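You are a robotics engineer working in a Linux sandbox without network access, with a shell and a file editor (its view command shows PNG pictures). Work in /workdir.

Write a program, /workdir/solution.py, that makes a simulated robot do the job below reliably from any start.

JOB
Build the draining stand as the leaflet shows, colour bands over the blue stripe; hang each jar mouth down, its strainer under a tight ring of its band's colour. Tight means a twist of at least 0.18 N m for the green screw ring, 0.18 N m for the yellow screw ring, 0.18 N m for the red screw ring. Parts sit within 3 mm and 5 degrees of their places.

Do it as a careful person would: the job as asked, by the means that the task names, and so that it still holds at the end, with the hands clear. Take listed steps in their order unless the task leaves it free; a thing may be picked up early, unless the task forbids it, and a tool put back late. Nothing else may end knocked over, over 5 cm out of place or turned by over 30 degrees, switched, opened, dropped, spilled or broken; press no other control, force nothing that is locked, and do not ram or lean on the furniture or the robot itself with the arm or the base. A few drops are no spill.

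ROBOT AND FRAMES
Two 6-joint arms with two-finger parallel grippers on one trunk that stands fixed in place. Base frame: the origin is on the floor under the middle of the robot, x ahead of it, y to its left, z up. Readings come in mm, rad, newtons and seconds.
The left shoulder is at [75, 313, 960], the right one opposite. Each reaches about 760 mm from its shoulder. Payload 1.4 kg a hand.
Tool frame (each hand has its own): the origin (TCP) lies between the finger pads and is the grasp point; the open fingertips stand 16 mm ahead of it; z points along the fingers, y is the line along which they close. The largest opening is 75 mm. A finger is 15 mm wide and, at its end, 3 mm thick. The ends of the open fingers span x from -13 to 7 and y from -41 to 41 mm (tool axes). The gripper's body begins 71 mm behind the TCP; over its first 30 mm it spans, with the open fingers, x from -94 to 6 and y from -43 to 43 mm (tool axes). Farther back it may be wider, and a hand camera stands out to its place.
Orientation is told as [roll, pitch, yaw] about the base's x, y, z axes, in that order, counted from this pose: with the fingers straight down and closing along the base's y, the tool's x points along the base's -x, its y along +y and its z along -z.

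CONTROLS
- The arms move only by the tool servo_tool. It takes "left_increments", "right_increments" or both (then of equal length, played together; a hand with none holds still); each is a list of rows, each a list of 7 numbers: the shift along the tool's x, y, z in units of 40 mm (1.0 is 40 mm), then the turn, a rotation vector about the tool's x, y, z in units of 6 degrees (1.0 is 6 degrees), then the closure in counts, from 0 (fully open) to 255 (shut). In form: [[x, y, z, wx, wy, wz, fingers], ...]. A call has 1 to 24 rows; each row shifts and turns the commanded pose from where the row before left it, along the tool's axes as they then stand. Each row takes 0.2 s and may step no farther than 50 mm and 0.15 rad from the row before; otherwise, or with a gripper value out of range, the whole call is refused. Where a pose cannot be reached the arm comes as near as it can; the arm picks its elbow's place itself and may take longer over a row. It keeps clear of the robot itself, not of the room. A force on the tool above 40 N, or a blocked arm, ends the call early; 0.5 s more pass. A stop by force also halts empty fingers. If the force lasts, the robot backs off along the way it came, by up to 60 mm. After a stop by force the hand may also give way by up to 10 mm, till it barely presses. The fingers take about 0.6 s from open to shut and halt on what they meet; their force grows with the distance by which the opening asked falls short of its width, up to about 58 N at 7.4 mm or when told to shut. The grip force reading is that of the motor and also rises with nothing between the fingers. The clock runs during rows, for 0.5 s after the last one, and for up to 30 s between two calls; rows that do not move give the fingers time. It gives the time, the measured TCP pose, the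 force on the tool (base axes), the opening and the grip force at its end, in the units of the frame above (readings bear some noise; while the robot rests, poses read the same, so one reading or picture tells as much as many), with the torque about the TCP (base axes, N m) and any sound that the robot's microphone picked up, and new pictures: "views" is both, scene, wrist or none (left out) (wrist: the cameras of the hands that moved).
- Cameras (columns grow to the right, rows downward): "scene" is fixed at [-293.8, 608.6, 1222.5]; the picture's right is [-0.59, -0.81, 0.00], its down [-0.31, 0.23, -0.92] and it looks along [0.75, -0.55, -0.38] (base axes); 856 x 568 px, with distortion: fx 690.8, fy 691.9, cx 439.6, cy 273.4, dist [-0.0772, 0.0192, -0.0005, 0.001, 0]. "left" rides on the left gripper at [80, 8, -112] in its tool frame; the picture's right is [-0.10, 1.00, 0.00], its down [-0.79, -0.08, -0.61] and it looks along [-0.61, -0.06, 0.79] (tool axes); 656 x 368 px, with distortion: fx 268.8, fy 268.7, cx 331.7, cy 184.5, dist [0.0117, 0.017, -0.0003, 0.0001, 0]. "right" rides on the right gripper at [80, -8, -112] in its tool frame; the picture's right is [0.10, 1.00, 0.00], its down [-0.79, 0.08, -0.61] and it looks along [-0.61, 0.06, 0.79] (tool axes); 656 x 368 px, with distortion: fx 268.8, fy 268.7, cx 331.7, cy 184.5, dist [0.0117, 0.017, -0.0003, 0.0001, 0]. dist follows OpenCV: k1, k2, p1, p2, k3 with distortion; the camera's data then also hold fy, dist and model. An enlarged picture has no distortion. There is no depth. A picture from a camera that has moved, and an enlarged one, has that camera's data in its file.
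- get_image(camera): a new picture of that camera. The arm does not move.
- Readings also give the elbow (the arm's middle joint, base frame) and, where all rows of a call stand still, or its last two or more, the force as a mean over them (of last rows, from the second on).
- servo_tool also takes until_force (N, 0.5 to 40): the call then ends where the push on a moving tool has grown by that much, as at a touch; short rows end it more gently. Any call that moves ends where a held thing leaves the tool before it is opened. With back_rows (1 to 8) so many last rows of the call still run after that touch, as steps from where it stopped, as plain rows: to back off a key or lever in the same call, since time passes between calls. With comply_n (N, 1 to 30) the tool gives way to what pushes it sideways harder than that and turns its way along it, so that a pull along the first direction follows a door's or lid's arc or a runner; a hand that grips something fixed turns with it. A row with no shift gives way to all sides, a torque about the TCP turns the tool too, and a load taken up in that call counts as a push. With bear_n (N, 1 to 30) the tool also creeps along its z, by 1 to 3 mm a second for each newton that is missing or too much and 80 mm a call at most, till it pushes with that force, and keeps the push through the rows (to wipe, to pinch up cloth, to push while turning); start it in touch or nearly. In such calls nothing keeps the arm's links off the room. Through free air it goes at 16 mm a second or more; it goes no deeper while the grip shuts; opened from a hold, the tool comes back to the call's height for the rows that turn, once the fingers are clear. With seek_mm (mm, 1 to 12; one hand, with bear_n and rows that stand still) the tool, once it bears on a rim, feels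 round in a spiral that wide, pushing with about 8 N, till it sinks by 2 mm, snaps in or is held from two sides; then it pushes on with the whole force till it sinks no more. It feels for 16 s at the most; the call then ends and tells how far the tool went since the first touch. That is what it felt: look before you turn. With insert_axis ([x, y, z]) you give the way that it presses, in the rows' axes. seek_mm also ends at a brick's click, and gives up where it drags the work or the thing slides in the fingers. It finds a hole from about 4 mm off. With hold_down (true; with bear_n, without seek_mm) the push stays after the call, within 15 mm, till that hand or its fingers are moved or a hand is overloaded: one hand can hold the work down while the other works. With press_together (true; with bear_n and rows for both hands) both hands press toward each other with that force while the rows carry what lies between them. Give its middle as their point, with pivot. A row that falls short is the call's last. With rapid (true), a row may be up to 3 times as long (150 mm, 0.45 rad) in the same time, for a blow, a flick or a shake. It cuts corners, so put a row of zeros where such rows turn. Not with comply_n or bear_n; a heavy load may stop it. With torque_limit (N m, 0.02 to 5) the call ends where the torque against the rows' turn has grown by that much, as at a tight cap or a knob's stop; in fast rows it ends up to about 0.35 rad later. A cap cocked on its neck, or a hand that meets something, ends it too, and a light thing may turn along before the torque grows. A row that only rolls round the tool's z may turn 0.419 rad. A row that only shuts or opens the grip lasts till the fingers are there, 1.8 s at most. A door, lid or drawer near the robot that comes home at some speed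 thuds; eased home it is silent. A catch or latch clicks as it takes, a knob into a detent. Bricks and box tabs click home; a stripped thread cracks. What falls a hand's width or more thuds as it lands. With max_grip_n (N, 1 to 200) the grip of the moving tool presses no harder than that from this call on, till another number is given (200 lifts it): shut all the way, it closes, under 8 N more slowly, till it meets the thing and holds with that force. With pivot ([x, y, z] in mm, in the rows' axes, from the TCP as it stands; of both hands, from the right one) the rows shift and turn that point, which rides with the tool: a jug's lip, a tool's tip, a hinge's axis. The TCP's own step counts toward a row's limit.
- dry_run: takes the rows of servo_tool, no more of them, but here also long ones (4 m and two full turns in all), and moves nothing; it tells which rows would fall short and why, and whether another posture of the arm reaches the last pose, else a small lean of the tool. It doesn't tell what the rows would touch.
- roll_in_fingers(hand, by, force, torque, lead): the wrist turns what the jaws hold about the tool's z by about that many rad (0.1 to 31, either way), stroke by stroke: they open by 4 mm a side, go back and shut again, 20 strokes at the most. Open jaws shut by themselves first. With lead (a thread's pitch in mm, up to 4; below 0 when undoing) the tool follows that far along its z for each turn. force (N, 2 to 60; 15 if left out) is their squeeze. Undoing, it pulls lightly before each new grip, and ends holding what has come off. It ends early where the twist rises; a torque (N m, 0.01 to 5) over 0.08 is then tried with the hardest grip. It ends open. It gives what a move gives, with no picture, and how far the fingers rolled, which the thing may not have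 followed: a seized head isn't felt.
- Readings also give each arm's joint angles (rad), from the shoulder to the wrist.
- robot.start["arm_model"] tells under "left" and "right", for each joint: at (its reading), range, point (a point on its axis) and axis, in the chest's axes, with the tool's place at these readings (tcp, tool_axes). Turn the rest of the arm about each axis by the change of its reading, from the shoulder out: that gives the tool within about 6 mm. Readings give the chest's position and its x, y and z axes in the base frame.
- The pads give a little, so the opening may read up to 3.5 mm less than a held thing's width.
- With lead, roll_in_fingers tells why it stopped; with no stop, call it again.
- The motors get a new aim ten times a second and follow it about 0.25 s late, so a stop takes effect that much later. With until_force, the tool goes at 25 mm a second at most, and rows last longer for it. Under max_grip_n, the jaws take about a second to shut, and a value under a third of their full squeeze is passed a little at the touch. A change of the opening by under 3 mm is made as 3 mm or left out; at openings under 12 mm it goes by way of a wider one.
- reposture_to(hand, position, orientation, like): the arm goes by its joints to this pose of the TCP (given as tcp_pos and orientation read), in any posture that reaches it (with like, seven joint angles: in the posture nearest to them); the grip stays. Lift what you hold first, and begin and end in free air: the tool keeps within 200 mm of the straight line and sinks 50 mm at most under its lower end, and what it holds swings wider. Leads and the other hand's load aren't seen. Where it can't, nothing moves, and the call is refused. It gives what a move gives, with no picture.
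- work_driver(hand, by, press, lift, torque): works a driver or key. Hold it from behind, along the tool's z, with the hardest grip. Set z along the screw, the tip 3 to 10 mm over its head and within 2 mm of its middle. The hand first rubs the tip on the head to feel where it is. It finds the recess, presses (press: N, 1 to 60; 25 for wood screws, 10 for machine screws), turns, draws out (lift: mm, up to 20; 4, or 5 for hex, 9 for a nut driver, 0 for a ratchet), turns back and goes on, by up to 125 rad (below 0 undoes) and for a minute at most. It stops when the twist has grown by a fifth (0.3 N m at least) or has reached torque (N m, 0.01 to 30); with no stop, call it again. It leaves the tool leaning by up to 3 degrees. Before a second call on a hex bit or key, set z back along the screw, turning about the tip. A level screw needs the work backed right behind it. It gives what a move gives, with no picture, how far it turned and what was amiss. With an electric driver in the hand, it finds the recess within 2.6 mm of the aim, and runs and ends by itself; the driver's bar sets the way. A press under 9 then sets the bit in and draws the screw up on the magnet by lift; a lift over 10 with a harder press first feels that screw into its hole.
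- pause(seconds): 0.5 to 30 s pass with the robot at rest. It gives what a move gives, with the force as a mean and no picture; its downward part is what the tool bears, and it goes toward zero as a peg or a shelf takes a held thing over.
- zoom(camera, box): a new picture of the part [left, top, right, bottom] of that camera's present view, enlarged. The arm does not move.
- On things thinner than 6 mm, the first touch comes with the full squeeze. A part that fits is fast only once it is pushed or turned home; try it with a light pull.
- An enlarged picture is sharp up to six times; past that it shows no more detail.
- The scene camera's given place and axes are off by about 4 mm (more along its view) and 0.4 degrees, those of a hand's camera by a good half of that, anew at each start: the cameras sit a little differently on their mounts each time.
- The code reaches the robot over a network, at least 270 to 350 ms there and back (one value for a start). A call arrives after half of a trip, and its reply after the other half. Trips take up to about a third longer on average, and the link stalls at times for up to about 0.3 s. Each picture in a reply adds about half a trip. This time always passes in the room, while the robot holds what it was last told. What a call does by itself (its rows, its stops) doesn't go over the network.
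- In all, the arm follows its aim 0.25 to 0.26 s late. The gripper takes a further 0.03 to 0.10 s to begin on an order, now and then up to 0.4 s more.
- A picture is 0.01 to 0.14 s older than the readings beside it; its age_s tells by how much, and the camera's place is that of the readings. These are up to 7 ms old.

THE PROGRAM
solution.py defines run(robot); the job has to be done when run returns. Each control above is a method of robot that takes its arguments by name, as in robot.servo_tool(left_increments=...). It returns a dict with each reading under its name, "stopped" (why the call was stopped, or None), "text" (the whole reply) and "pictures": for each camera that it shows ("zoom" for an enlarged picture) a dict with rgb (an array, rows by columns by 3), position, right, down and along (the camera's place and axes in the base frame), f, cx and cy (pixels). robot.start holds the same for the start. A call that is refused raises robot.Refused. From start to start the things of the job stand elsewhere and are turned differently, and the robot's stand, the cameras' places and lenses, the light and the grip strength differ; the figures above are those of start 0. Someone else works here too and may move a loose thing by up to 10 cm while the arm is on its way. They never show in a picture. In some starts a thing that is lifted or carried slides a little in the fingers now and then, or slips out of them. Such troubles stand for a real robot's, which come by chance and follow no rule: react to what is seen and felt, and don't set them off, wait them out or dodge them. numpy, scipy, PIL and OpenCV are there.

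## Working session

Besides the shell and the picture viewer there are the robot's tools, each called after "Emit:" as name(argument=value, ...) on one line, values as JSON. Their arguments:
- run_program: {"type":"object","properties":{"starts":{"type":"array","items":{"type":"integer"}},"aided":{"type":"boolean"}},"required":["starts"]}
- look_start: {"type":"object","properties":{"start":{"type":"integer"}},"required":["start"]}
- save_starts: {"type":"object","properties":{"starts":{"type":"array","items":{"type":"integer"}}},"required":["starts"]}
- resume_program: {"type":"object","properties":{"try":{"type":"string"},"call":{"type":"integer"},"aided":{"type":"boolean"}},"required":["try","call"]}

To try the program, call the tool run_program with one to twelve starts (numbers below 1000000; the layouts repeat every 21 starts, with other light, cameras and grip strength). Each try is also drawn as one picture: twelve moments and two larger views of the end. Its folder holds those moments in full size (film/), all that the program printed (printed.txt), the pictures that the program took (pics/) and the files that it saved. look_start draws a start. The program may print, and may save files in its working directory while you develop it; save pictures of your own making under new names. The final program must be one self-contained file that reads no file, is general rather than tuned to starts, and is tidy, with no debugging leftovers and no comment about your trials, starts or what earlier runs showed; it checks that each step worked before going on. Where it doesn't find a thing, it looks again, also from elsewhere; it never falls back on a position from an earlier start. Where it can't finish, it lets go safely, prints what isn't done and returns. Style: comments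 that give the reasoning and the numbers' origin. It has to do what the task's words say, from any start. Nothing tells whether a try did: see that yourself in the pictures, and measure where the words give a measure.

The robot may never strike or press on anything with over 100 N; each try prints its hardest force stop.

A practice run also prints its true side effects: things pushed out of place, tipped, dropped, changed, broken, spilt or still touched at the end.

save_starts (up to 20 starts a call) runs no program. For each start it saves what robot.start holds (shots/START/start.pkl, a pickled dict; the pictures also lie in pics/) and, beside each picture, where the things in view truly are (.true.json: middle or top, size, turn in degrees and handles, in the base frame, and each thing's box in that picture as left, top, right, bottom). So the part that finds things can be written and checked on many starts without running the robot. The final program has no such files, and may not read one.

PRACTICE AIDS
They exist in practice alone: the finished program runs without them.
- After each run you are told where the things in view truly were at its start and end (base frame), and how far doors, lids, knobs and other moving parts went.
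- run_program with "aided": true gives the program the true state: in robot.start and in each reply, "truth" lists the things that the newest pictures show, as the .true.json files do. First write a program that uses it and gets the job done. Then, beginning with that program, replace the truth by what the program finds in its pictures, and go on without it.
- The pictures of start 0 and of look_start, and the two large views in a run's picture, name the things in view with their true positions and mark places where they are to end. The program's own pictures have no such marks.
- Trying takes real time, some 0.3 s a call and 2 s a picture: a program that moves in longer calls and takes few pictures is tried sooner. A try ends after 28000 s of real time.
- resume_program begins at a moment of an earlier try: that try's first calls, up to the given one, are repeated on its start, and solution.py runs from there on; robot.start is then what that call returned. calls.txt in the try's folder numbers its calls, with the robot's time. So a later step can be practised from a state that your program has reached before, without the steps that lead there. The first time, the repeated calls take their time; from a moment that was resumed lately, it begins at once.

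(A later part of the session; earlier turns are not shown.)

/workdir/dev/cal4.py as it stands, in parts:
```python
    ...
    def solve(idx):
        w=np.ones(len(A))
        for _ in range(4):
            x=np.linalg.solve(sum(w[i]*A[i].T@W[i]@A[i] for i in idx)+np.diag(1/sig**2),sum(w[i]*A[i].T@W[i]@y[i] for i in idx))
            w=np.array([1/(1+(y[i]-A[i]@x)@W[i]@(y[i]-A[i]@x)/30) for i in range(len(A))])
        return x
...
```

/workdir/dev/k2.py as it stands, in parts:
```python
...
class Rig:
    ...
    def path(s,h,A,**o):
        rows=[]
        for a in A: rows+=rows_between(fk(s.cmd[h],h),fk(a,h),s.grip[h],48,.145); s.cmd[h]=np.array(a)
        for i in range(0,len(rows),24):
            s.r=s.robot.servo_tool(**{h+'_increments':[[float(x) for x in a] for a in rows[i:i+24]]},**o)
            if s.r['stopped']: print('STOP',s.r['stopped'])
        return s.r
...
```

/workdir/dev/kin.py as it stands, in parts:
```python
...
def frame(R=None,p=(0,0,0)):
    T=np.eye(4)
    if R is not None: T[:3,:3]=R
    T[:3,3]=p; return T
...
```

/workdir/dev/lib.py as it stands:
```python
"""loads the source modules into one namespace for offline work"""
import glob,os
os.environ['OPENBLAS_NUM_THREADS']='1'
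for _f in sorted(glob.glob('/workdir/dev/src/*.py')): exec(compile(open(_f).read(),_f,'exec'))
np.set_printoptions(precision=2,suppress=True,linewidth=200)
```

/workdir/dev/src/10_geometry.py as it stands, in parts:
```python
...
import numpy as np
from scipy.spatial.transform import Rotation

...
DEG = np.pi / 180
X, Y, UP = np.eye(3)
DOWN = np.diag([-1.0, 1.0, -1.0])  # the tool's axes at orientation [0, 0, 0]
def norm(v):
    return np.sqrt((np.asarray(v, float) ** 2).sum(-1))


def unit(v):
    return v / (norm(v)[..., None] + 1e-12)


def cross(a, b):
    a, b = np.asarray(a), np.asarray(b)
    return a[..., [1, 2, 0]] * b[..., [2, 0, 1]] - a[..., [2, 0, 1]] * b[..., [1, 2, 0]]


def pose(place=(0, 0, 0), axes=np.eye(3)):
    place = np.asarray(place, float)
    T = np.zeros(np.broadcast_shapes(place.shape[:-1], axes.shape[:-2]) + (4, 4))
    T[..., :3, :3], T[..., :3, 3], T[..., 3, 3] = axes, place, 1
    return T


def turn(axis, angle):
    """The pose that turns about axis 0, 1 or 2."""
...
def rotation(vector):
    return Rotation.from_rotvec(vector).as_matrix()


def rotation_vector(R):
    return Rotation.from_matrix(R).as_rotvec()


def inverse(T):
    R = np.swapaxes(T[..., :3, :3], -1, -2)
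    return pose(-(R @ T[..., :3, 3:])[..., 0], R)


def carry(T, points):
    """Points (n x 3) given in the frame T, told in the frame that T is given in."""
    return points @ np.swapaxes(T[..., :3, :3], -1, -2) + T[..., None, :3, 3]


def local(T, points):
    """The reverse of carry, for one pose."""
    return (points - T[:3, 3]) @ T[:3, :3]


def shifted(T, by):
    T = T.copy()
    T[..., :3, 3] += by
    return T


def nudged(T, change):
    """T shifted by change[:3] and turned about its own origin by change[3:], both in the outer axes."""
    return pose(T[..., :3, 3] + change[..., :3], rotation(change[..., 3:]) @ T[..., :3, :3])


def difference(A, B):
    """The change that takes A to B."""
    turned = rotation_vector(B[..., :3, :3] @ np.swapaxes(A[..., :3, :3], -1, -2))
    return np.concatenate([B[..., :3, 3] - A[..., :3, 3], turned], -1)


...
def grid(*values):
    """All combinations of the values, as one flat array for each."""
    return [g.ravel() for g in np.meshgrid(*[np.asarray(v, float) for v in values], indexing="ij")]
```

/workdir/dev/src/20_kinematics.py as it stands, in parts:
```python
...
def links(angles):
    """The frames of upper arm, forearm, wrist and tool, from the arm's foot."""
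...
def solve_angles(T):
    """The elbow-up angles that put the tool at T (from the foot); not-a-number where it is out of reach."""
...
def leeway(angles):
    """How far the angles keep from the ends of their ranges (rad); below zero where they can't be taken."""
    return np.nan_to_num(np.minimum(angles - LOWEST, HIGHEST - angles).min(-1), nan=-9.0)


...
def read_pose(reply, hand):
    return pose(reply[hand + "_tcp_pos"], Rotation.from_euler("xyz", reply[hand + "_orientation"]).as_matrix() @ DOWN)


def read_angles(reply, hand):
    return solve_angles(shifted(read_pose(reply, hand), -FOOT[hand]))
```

View /workdir/view/a.png

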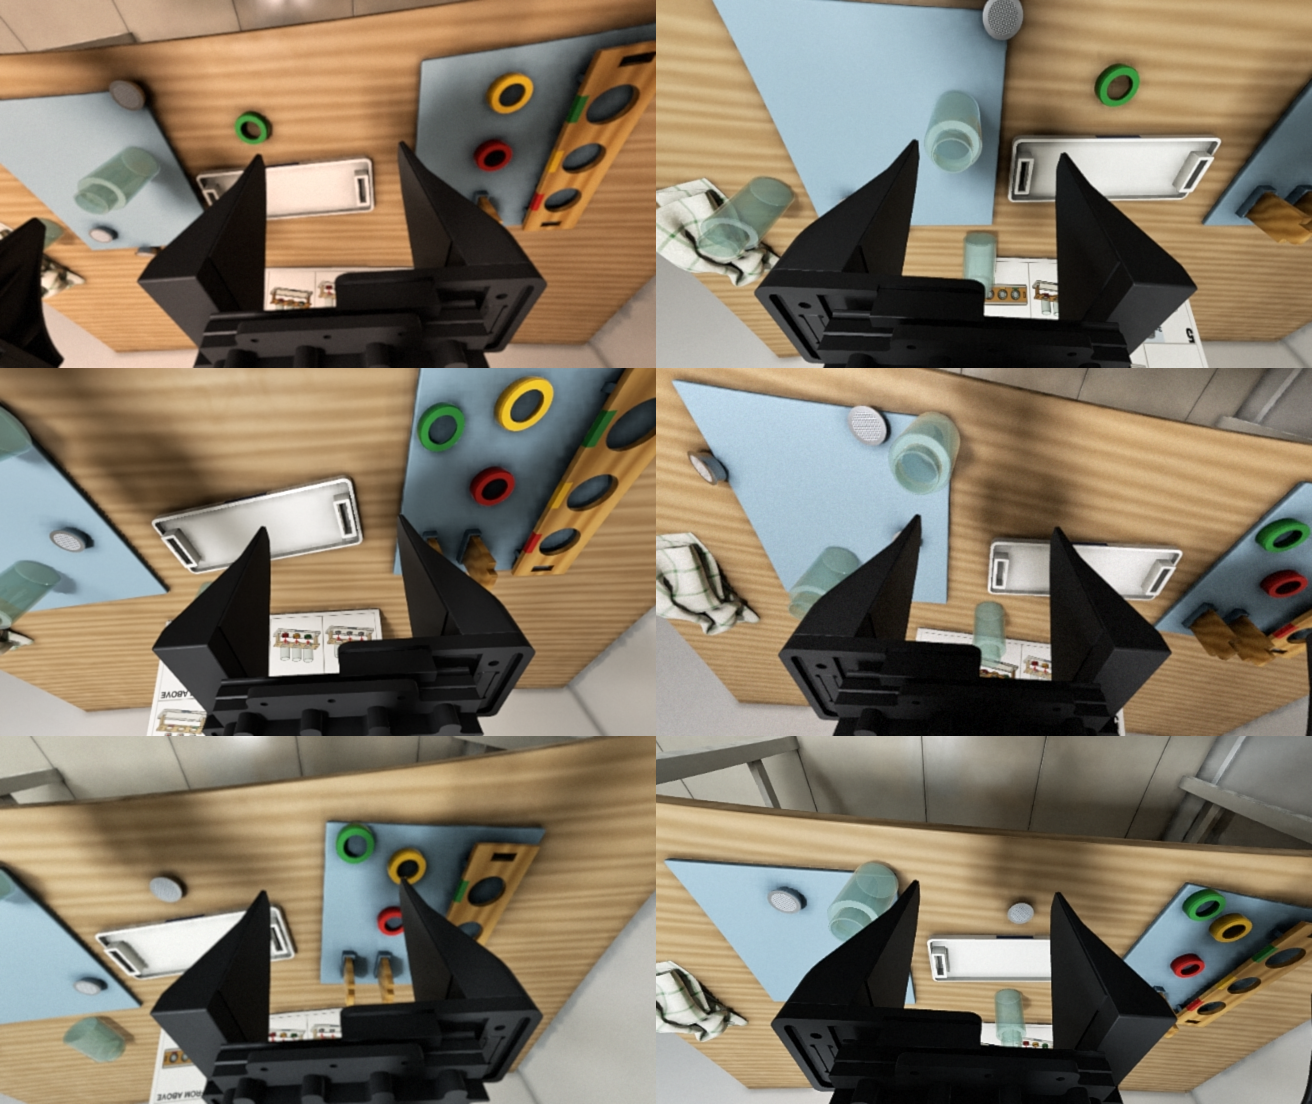

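```bash
cd /workdir/dev/src && sed -i 's/^from scipy.spatial.transform import Rotation/from scipy.spatial import ConvexHull\nfrom scipy.spatial.transform import Rotation/' 10_geometry.py && cat > 30_shapes.py <<'EOF'

# ----------------------------------------------------------------------------------------------------------------
# Shapes. One model of each part serves to find it, to tell what it hides and to keep clear of it. The outer sizes
# are the parts' own; the finer ones (chamfers, slots, necks) were measured in enlarged pictures.
# ----------------------------------------------------------------------------------------------------------------

TABLE = 735.0  # height of the table top; the calibration puts the arms' feet where this holds
BOARD = 10.0  # thickness of the two blue boards
SOCKET_X, SOCKET_TOP, DISH_FLOOR = 124.0, 23.0, 3.0
LEG_HALF, LEG_SHOULDER = 40.5, 26.5  # from the leg's middle to its ends, and to the shoulder that bears the bar
BAR_HALF = 4.0
HOLE_X = {"green": -74.0, "yellow": 0.0, "red": 74.0}  # each hole's place along the bar, by the colour of its band
JAR_HALF, JAR_RADIUS, JAR_SHOULDER, NECK_RADIUS = 51.0, 28.0, 33.0, 19.0
STRAINER_HALF, FLANGE = 6.5, 2.0
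RING_HALF, RING_LIP = 8.0, 3.0


class Convex:
    """A convex body, less the convex holes that are cut through it."""

    def __init__(self, corners, holes=()):
        self.corners = np.asarray(corners, float)
        planes = np.unique(ConvexHull(self.corners).equations.round(6), axis=0)
        self.normals, self.offsets, self.holes = planes[:, :3].T, planes[:, 3], holes

    def distance(self, points):
        """Below zero inside; outside it is never more than the true distance."""
        d = (points @ self.normals + self.offsets).max(-1)
        for hole in self.holes:
            d = np.maximum(d, -hole.distance(points))
        return d

    def span(self, eye, rays):
        """Where the lines eye + t * rays enter and leave the body."""
        slope = rays @ self.normals
        t = -(eye @ self.normals + self.offsets) / np.where(np.abs(slope) < 1e-9, 1e-9, slope)
        return np.where(slope < -1e-9, t, -1e9).max(-1), np.where(slope >= -1e-9, t, 1e9).min(-1)

    def hides(self, eye, points, skin):
        """Whether more than skin mm of the body lie between the eye and each point."""
        length = norm(points - eye)
        rays = (points - eye) / length[:, None]
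        enter, leave = self.span(eye, rays)
        enter, leave = np.maximum(enter, 0), np.minimum(leave, length)
        depth = leave - enter
        for hole in self.holes:
            a, b = hole.span(eye, rays)
            depth -= np.maximum(np.minimum(b, leave) - np.maximum(a, enter), 0)
        return depth > skin


def box(a, b, z0, z1, x=0.0, y=0.0, holes=()):
    return Convex(list(itertools.product((x - a, x + a), (y - b, y + b), (z0, z1))), holes)


def drum(radius, z0, z1, x=0.0, holes=()):
    return Convex(np.vstack([circle(radius, z, 20, x)[:, :3] for z in (z0, z1)]), holes)


def line(a, b, step=5.0, margin=1.5):
    """Points along an edge, each followed by the edge's direction."""
    a, b = np.array(a, float), np.array(b, float)
    length = norm(b - a)
    count = max(1, round((length - 2 * margin) / step))
    along = margin + (np.arange(count) + 0.5) / count * (length - 2 * margin)
    return np.c_[a + along[:, None] * unit(b - a), np.tile(unit(b - a), (count, 1))]


def rectangle(a, b, z, x=0.0, y=0.0, **spacing):
    corners = [(x - a, y - b, z), (x + a, y - b, z), (x + a, y + b, z), (x - a, y + b, z)]
    return np.vstack([line(p, q, **spacing) for p, q in zip(corners, corners[1:] + corners[:1])])


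def uprights(a, b, z0, z1, x=0.0, **spacing):
    return np.vstack([line((x + i * a, j * b, z0), (x + i * a, j * b, z1), **spacing) for i in (-1, 1) for j in (-1, 1)])


def circle(radius, z, count=32, x=0.0):
    a = np.arange(count) * 2 * np.pi / count
    return np.c_[x + radius * np.cos(a), radius * np.sin(a), z + 0 * a, -np.sin(a), np.cos(a), 0 * a]


def lying(about, quarter_turns):
    return turn(about, quarter_turns * np.pi / 2)[:3, :3]


class Shape:
    """bodies: its solid. edges: its sharp edges. sides: (radius, z0, z1) of its round walls, whose outline depends
    on where the eye is. rests: the ways in which it can lie on a level top, the usual one first."""

    def __init__(self, bodies, edges=(), sides=(), rests=(np.eye(3),), half_turns=2, clear=False):
        self.bodies, self.sides, self.rests, self.half_turns, self.clear = bodies, sides, rests, half_turns, clear
        self.edges = np.vstack([np.zeros((0, 6)), *edges])
        self.corners = np.vstack([body.corners for body in bodies])
        self.radius = norm(self.corners).max()
        self.round = bool(sides)

    def distance(self, points):
        return np.min([body.distance(points) for body in self.bodies], axis=0)

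    def hides(self, eye, points, skin=0.8):
        return np.any([body.hides(eye, points, skin) for body in self.bodies], axis=0)

    def outline(self, eye):
        edges = [self.edges]
        for radius, z0, z1 in self.sides:
            if norm(eye[:2]) > 1.1 * radius:
                for a in np.arctan2(eye[1], eye[0]) + np.array([-1, 1]) * np.arccos(radius / norm(eye[:2])):
                    x, y = radius * np.cos(a), radius * np.sin(a)
                    edges.append(line((x, y, z0), (x, y, z1), step=max(2.0, (z1 - z0) / 14), margin=0.5))
        return np.vstack(edges)


ENDS = (-SOCKET_X, SOCKET_X)
ROUND_RESTS = (np.eye(3), lying(0, 2), lying(0, 1))
SHAPES = {
    "board": Shape([box(135, 150, 0, BOARD)], [rectangle(135, 150, BOARD, step=10, margin=5)]),
    "dish": Shape(
        [box(141, 54, 0, 13.7, holes=[box(136.7, 49.7, DISH_FLOOR, 99)])]
        + [box(10.3, 30.3, 0, SOCKET_TOP, x, holes=[box(6.4, 26.4, DISH_FLOOR, 99, x)]) for x in ENDS],
        [rectangle(141, 54, 13.7, step=7, margin=10), rectangle(136.7, 49.7, 13.7, step=7, margin=8)]
        + [rectangle(a, b, SOCKET_TOP, x, step=3, margin=2) for x in ENDS for a, b in ((10.3, 30.3), (6.4, 26.4))]),
    "leg": Shape(
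        [box(5, 25, -LEG_HALF, LEG_SHOULDER), box(5, 14, LEG_SHOULDER, 37.5), box(3.5, 12, 37.5, LEG_HALF)],
        [uprights(5, 25, -LEG_HALF, LEG_SHOULDER, step=4), uprights(5, 14, LEG_SHOULDER, 37.5, step=3, margin=1),
         rectangle(3.5, 12, LEG_HALF, step=3), rectangle(5, 25, -LEG_HALF, step=3)]
        + [rectangle(5, 5.5, LEG_SHOULDER, y=y, step=3) for y in (-19.5, 19.5)],
        rests=(np.eye(3), lying(1, 1), lying(0, 1))),
    "bar": Shape(
        [box(138, 37, -BAR_HALF, BAR_HALF, holes=[drum(24.6, -9, 9, x) for x in HOLE_X.values()]
             + [box(5.7, 14.8, -9, 9, x) for x in ENDS])],
        [rectangle(138, 37, z, step=7) for z in (-BAR_HALF, BAR_HALF)]
        + [circle(24.5, BAR_HALF, 28, x) for x in HOLE_X.values()]
        + [rectangle(5.7, 14.8, BAR_HALF, x, step=3) for x in ENDS]),
    "ring": Shape(
        [drum(23, -RING_HALF, 5.5, holes=[drum(19.5, -9, 5)]), drum(21.8, 5, RING_HALF, holes=[drum(14.7, 4, 9)])],
        [circle(14.5, RING_HALF), circle(21.8, RING_HALF), circle(23, -RING_HALF), circle(19.5, -RING_HALF)],
        [(23, -RING_HALF, 5)], ROUND_RESTS),
    "strainer": Shape(
        [drum(19, STRAINER_HALF - FLANGE, STRAINER_HALF), drum(15.7, -STRAINER_HALF, STRAINER_HALF - FLANGE)],
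        [circle(19, STRAINER_HALF), circle(15.7, -STRAINER_HALF)], [(15.7, -STRAINER_HALF, 4)], ROUND_RESTS[:2]),
    "jar": Shape(
        [drum(JAR_RADIUS, -JAR_HALF, JAR_SHOULDER), drum(NECK_RADIUS, JAR_SHOULDER, JAR_HALF)],
        [circle(JAR_RADIUS, -JAR_HALF), circle(JAR_RADIUS, JAR_SHOULDER), circle(NECK_RADIUS, JAR_HALF),
         circle(17, JAR_HALF)],
        [(JAR_RADIUS, -JAR_HALF, JAR_SHOULDER), (NECK_RADIUS, JAR_SHOULDER + 2, JAR_HALF)],
        (np.eye(3), lying(0, 1), lying(0, 2)), clear=True),
}

# The hand, in the tool's frame. A finger is a plate with a straight front edge (x = 7) and a back edge that flares
# toward the root; it thickens from 3 mm at the tip. Each row holds z, the back edge's x and the thickness.
FINGER = np.array([(17, -2, 3), (10, -8, 3.2), (2, -14, 3.6), (-8, -23, 6), (-18, -33, 9), (-30, -47, 13),
                   (-39, -68, 16), (-46, -97, 19), (-60, -97, 20)])
WIDEST = 75.0


def finger_balls():
    balls = []
    for z, back, thick in FINGER[:-1]:
        r = thick / 2
        for x in np.linspace(back + r, 7 - r, 2 + int((7 - back - 2 * r) / max(2.2 * r, 6))):
            balls.append((x, r, z - r * (z > 16), r + 0.3))
    return np.array(balls)


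FINGER_BALLS = finger_balls()
HAND_BALLS = np.array(
    [(x, y, -68, 15) for x in (-82, -57, -32, -7) for y in (-32, 0, 32)]  # the plate that the fingers run on
    + [(-88, 0, -92, 17), (-44, 0, -98, 33), (-44, 0, -132, 33), (-44, 0, -166, 36)]  # the motors behind it
    + [(x, 0, -120, 8) for x in (-5, 12, 29, 46, 63)] + [(89, -5, -120, 18), (89, 5, -120, 18)])  # stick and camera
LINK_BALLS = (np.array([(0, 0, z, 45) for z in (60, 130, 200, 264)]),
              np.array([(-60, 0, z, 38) for z in (50, 105, 160, 215)]),
              np.array([(0, 0, 0, 40), (-35, 0, 25, 38), (-55, 0, 64, 36), (-82, 0, 64, 36)]))


def hand_balls(width):
    """Balls (x, y, z, radius) that fill the hand at this opening."""
    finger = FINGER_BALLS + [0, width / 2, 0, 0]
    return np.vstack([finger, finger * [1, -1, 1, 1], HAND_BALLS])


def hand_shape(width, spare):
    """What of the hand its own camera can see, grown by spare mm."""
    bodies = [box(55 + spare, 62 + spare, -110, -50 + spare, -45)]
    for side, rows in itertools.product((-1, 1), (FINGER[:6], FINGER[5:])):
        bodies.append(Convex([(x, side * (width / 2 + y), z + spare * (z > 16)) for z, back, thick in rows
                              for x in (back - spare, 7 + spare) for y in (-spare / 3, thick + spare)]))
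    return Shape(bodies)

EOF
cd /workdir/dev && cat > survey_design.py <<'EOF'
from lib import *
import pickle
rng=np.random.default_rng(1)
st=pickle.load(open('../shots/0/start.pkl','rb'))
M={h:inverse(read_pose(st,h))@pose(st['pictures'][h]['position'],np.array([st['pictures'][h][k] for k in('right','down','along')]).T) for h in HANDS}
H=hand_shape(75,2); HB=hand_balls(75)
gx,gy=grid(np.arange(250,820,40),np.arange(-480,640,40)); G=np.c_[gx,gy,0*gx+750]
G=G[~((gx>680)&(gy>250))]
def see(h,T,P):
    C=T@M[h]; Q=local(C,P); u=Q[:,:2]/np.maximum(Q[:,2:],1)*268.8
    return (Q[:,2]>50)&(np.abs(u)<[320,175]).all(1)&~H.hides(M[h][:3,3],local(T,P)),Q
def cam(h,a,th):
    return nudged(pose(FOOT[h]),th[...,6:12])@links(a+th[...,:6])[3]@nudged(M[h],th[...,12:18])
sig=np.r_[np.array([1,1,1,3,3,4])*DEG,10,6,6,.3*DEG,1*DEG,.3*DEG,2.5,2.5,2.5,[.3*DEG]*3]
marks=[('board',pose([490,430,735],lying(2,1))),('board',pose([490,-220,735],lying(2,1))),('dish',pose([480,110,735],lying(2,-1)))]
def jac(h,a):
    T=cam(h,a,np.zeros(18)); return T,(difference(T,cam(h,a,np.diag(sig)*1e-3))*1e3).T
def info(h,a):
    T,J=jac(h,a); tool=shifted(links(a)[3],FOOT[h]); n=18+9; Hh=np.zeros((n+6,n+6))
    for i,(k,O) in enumerate(marks):
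        e=SHAPES[k].edges; P=carry(O,e[:,:3]); t=e[:,3:]@O[:3,:3].T; ok,Q=see(h,tool,P); P,t,Q=P[ok],t[ok],Q[ok]
        g=unit(cross(P-T[:3,3],t))*(268.8/norm(Q))[:,None]
        row=np.zeros((len(P),n+6)); c=-np.c_[g,cross(P-T[:3,3],g)]; row[:,:18]=c@J; row[:,n:]=c*[.6,.6,.6,.002,.002,.002]
        row[:,18+3*i:21+3*i]=np.c_[g[:,:2],cross(P-O[:3,3],g)[:,2]]*[100,100,.3]; Hh+=row.T@row/1.5**2
    Hh[n:,n:]+=np.eye(6); return Hh[:n,:n]-Hh[:n,n:]@np.linalg.solve(Hh[n:,n:],Hh[n:,:n])
def cands(h,n,lo,hi,tilt):
    out=[]
    while len(out)<n:
        p=rng.uniform(lo,hi); az=rng.uniform(-np.pi,np.pi); R=rotation(np.array([np.cos(az),np.sin(az),0])*rng.uniform(0,tilt)*DEG)@rotation(UP*rng.uniform(-2.5,2.5))@DOWN
        a=solve_angles(pose(p-FOOT[h],R))
        if leeway(a)>.12: out.append(np.round(a/DEG/5)*5*DEG)
    return out
res={}
for h,s in(('left',1),('right',-1)):
    y0,y1=((130,560) if s>0 else (-420,60))
    test=cands(h,60,[300,y0-80,760],[650,y1,900],50); Jt=[]
    for a in test:
        T,J=jac(h,a); tcp=shifted(links(a)[3],FOOT[h])[:3,3]; Jt.append(J[:3]+cross(J[3:].T,tcp-T[:3,3]).T)
    Jt=np.vstack(Jt); C=[]
    for a in cands(h,2500,[230,y0,900],[560,y1,1080],55):
        T=shifted(links(a)[3],FOOT[h]); P=carry(T,HB[:,:3])
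        if (P[:,2]-HB[:,3]).min()<905 or (P[:,0]+HB[:,3]).max()>590 or (P[:,0]-HB[:,3]).min()<150: continue
        ok,Q=see(h,T,G); C.append((a,info(h,a),ok*np.minimum(1,(400/norm(Q))**2),T))
    print(h,len(C))
    Wt=np.clip(1+s*(G[:,1]-110)/250,.15,1)
    def cost(S):
        Hh=np.eye(27)+sum(C[i][1] for i in S); Cv=np.linalg.inv(Hh); Cv=np.linalg.inv(Hh[:21+0,:21] if False else Hh)
        # error relative to the dish
        Jr=np.c_[Jt,np.zeros((len(Jt),9))]; Jr[0::3,24]=-100; Jr[1::3,25]=-100
        e=np.sqrt(np.mean(((Jr@Cv)*Jr).sum(1))); cov=np.sum(Wt*np.exp(-sum(C[i][2] for i in S)/1.0))/Wt.sum()
        return e+cov*8,e,cov
    S=[]
    for k in range(8): S.append(min(range(len(C)),key=lambda i:cost(S+[i])[0]))
    for k in list(range(8))*2: S[k]=min(range(len(C)),key=lambda i:cost(S[:k]+S[k+1:]+[i])[0])
    print(cost(S)); S.sort(key=lambda i:-C[i][3][1,3])
    for i in S: print([int(round(x)) for x in C[i][0]/DEG],C[i][3][:3,3].round(),'z',C[i][3][:3,2],'cov',C[i][2].sum().round())
    res[h]=[C[i][0] for i in S]
pickle.dump(res,open('survey.pkl','wb'))
EOF
time python survey_design.py
```

```text
left 1545
(np.float64(3.6423368997038033), np.float64(2.942640281177464), np.float64(0.08746207731579243))
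[45, 10, 95, 70, 25, 75] [314. 509. 972.] z [ 0.35 -0.24 -0.9 ] cov 122.0
[35, 15, 95, 70, 30, 65] [350. 444. 950.] z [ 0.29 -0.41 -0.87] cov 134.0
[-35, -5, 135, 45, -55, 85] [342. 300. 978.] z [ 0.51  0.64 -0.57] cov 87.0
[10, 5, 115, 35, 40, 40] [417. 276. 939.] z [ 0.43 -0.58 -0.69] cov 115.0
[-10, -10, 125, 50, -15, -45] [313. 269. 928.] z [ 0.29  0.21 -0.93] cov 113.0
[-10, 0, 105, 75, 0, -10] [284. 253. 978.] z [-0.  0. -1.] cov 122.0
[-15, -15, 130, 30, 20, 35] [348. 189. 949.] z [ 0.43 -0.47 -0.77] cov 117.0
[-25, 35, 65, 70, 0, 100] [506. 140. 957.] z [ 0.16 -0.07 -0.98] cov 108.0
right 1536
(np.float64(4.645366452091473), np.float64(3.9330437984874984), np.float64(0.08904033170049674))
[45, 25, 85, 70, 30, 85] [360. -64. 932.] z [ 0.35 -0.35 -0.87] cov 127.0
[30, 30, 70, 55, -5, -20] [466. -66. 969.] z [ 0.32  0.29 -0.9 ] cov 114.0
[25, 0, 100, 75, -15, 40] [ 264. -127. 1011.] z [-0.03  0.27 -0.96] cov 115.0
[35, -20, 135, 25, 10, 15] [ 315. -143.  948.] z [ 0.62  0.22 -0.75] cov 133.0
[55, 0, 125, 55, 50, -75] [ 327. -189.  984.] z [ 0.63 -0.44 -0.64] cov 108.0
[-25, -10, 125, 50, -45, -60] [ 331. -326.  954.] z [ 0.46  0.56 -0.68] cov 130.0
[-20, 10, 95, 70, -35, -45] [ 372. -339.  985.] z [ 0.26  0.51 -0.82] cov 132.0
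[-25, -5, 115, 50, -20, -55] [ 348. -409.  959.] z [ 0.44  0.17 -0.88] cov 132.0
real	0m16.952s
user	0m16.558s
sys	0m0.128s
```

```bash
cd /workdir/dev && sed -i 's/sig=np.r_\[np.array(\[1,1,1,3,3,4\])\*DEG,10,6,6,.3\*DEG,1\*DEG,.3\*DEG/sig=np.r_[np.array([1,1,1,3,3,4])*DEG,100,100,6,.3*DEG,1*DEG,10*DEG/; s/\*\[100,100,.3\]; Hh/*[100,100,.3]*(i<2); Hh/; s/; Jr\[0::3,24\]=-100; Jr\[1::3,25\]=-100//; s/return e+cov\*8/return e+cov*4/' survey_design.py && time python survey_design.py
```

```text
left 1545
(np.float64(1.237121714986761), np.float64(0.8330136200744136), np.float64(0.10102702372808685))
[45, 10, 95, 70, 25, 75] [314. 509. 972.] z [ 0.35 -0.24 -0.9 ] cov 122.0
[45, 10, 95, 70, 25, 75] [314. 509. 972.] z [ 0.35 -0.24 -0.9 ] cov 122.0
[20, -15, 135, 30, 40, 65] [360. 328. 939.] z [ 0.58 -0.47 -0.66] cov 117.0
[-40, -5, 130, 60, -50, 90] [328. 278. 985.] z [ 0.45  0.62 -0.64] cov 91.0
[-10, -10, 125, 50, -15, -45] [313. 269. 928.] z [ 0.29  0.21 -0.93] cov 113.0
[-25, 0, 115, 40, -5, -5] [363. 171. 939.] z [ 0.42 -0.1  -0.9 ] cov 133.0
[-15, 30, 75, 75, 0, -60] [419. 164. 943.] z [ 0. -0. -1.] cov 106.0
[-15, 30, 60, 75, 25, 100] [ 503.  149. 1016.] z [ 0.12 -0.47 -0.88] cov 101.0
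right 1536
(np.float64(1.2628862196767643), np.float64(0.8010687347827685), np.float64(0.11545437122349896))
[50, 5, 120, 10, 5, 35] [324.  31. 935.] z [ 0.52  0.48 -0.7 ] cov 113.0
[50, 30, 60, 75, 20, 20] [ 361.   -7. 1011.] z [ 0.42 -0.03 -0.91] cov 118.0
[45, 25, 85, 70, 30, 85] [360. -64. 932.] z [ 0.35 -0.35 -0.87] cov 127.0
[35, 20, 90, 65, -10, -105] [390. -85. 937.] z [-0.03  0.19 -0.98] cov 91.0
[55, 0, 125, 55, 50, -75] [ 327. -189.  984.] z [ 0.63 -0.44 -0.64] cov 108.0
[-15, 20, 105, 65, -40, 75] [ 390. -244.  947.] z [ 0.04  0.66 -0.75] cov 94.0
[-20, 10, 95, 70, -35, -45] [ 372. -339.  985.] z [ 0.26  0.51 -0.82] cov 132.0
[-20, 5, 110, 55, -15, -50] [ 350. -394.  929.] z [ 0.25  0.19 -0.95] cov 124.0
real	0m17.133s
user	0m16.874s
sys	0m0.079s
```

```bash
cd /workdir && df -h . | tail -1; du -sh runs; cat > dev/rig.py <<'EOF'
from lib import *
import pickle
class Rig:
    def __init__(s,robot):
        s.robot=robot; s.r=robot.start; s.cmd={h:read_angles(s.r,h) for h in HANDS}; s.grip={h:0 for h in HANDS}
    def go(s,goal,still=0,n=None,**o):
        if n is None:
            n=1
            for h,a in goal.items():
                T=links(np.linspace(s.cmd[h],a,21))[3]; d=difference(T[:-1],T[1:])
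                n=max(n,int(np.ceil(20*max(norm(d[:,:3]).max()/42,norm(d[:,3:]).max()/.13))))
        rows={}
        for h,a in goal.items():
            T=links(np.vstack([np.linspace(s.cmd[h],a,n+1)]+[a]*still))[3]; D=inverse(T[:-1])@T[1:]
            rows[h]=np.c_[D[:,:3,3]/40,rotation_vector(D[:,:3,:3])/DEG/6,np.full(len(D),s.grip[h])].tolist(); s.cmd[h]=np.array(a)
        N=n+still
        for i in range(0,N,24):
            s.r=s.robot.servo_tool(**{h+'_increments':rows[h][i:i+24] for h in rows},**(o if i+24>=N else {}))
            if s.r['stopped']: print('STOP',s.r['stopped'])
        s.r['cmd']=dict(s.cmd)
        return s.r
SURVEY={'left':[[45,10,95,70,25,75],[15,10,95,65,-10,-20],[20,-15,135,30,40,65],[-40,-5,130,60,-50,90],[-10,-10,125,50,-15,-45],[-25,0,115,40,-5,-5],[-15,30,75,75,0,-60],[-15,30,60,75,25,100]],
'right':[[50,5,120,10,5,35],[50,30,60,75,20,20],[45,25,85,70,30,85],[35,20,90,65,-10,-105],[55,0,125,55,50,-75],[-15,20,105,65,-40,75],[-20,10,95,70,-35,-45],[-20,5,110,55,-15,-50]]}
EOF
cat > solution.py <<'EOF'
import sys
sys.path.insert(0,'/workdir/dev')
from rig import *
def run(robot):
    g=Rig(robot); log=[robot.start]
    g.go({'left':np.array(SURVEY['left'][0])*DEG})
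    for i in range(8):
        log.append(g.go({h:np.array(SURVEY[h][i])*DEG for h in HANDS},still=1,views='wrist'))
    pickle.dump(log,open('log.pkl','wb'))
EOF
cd dev && python - <<'EOF'
from rig import *
def balls(h,a):
    L=links(a); B=[np.c_[carry(F,b[:,:3])+FOOT[h],b[:,3]] for F,b in zip(L,LINK_BALLS+(hand_balls(75),))]; return np.vstack(B)
S={h:np.array(SURVEY[h])*DEG for h in HANDS}
for i in range(7):
    m=1e9;z=1e9;x=0
    for t in np.linspace(0,1,12):
        A,B=[balls(h,S[h][i]*(1-t)+S[h][i+1]*t) for h in HANDS]
        m=min(m,(norm(A[:,None,:3]-B[None,:,:3])-A[:,None,3]-B[None,:,3]).min()); C=np.vstack([A,B]); z=min(z,(C[:,2]-C[:,3]).min()); x=max(x,(C[:,0]+C[:,3]).max())
    print(i,round(m),round(z),round(x))
EOF
```

```text
/dev/vda        252G  1.9G   80G   3% /
351M	runs
0 225 905 492
1 214 912 492
2 88 876 483
3 88 896 483
4 171 873 500
5 332 915 566
6 371 910 572
```

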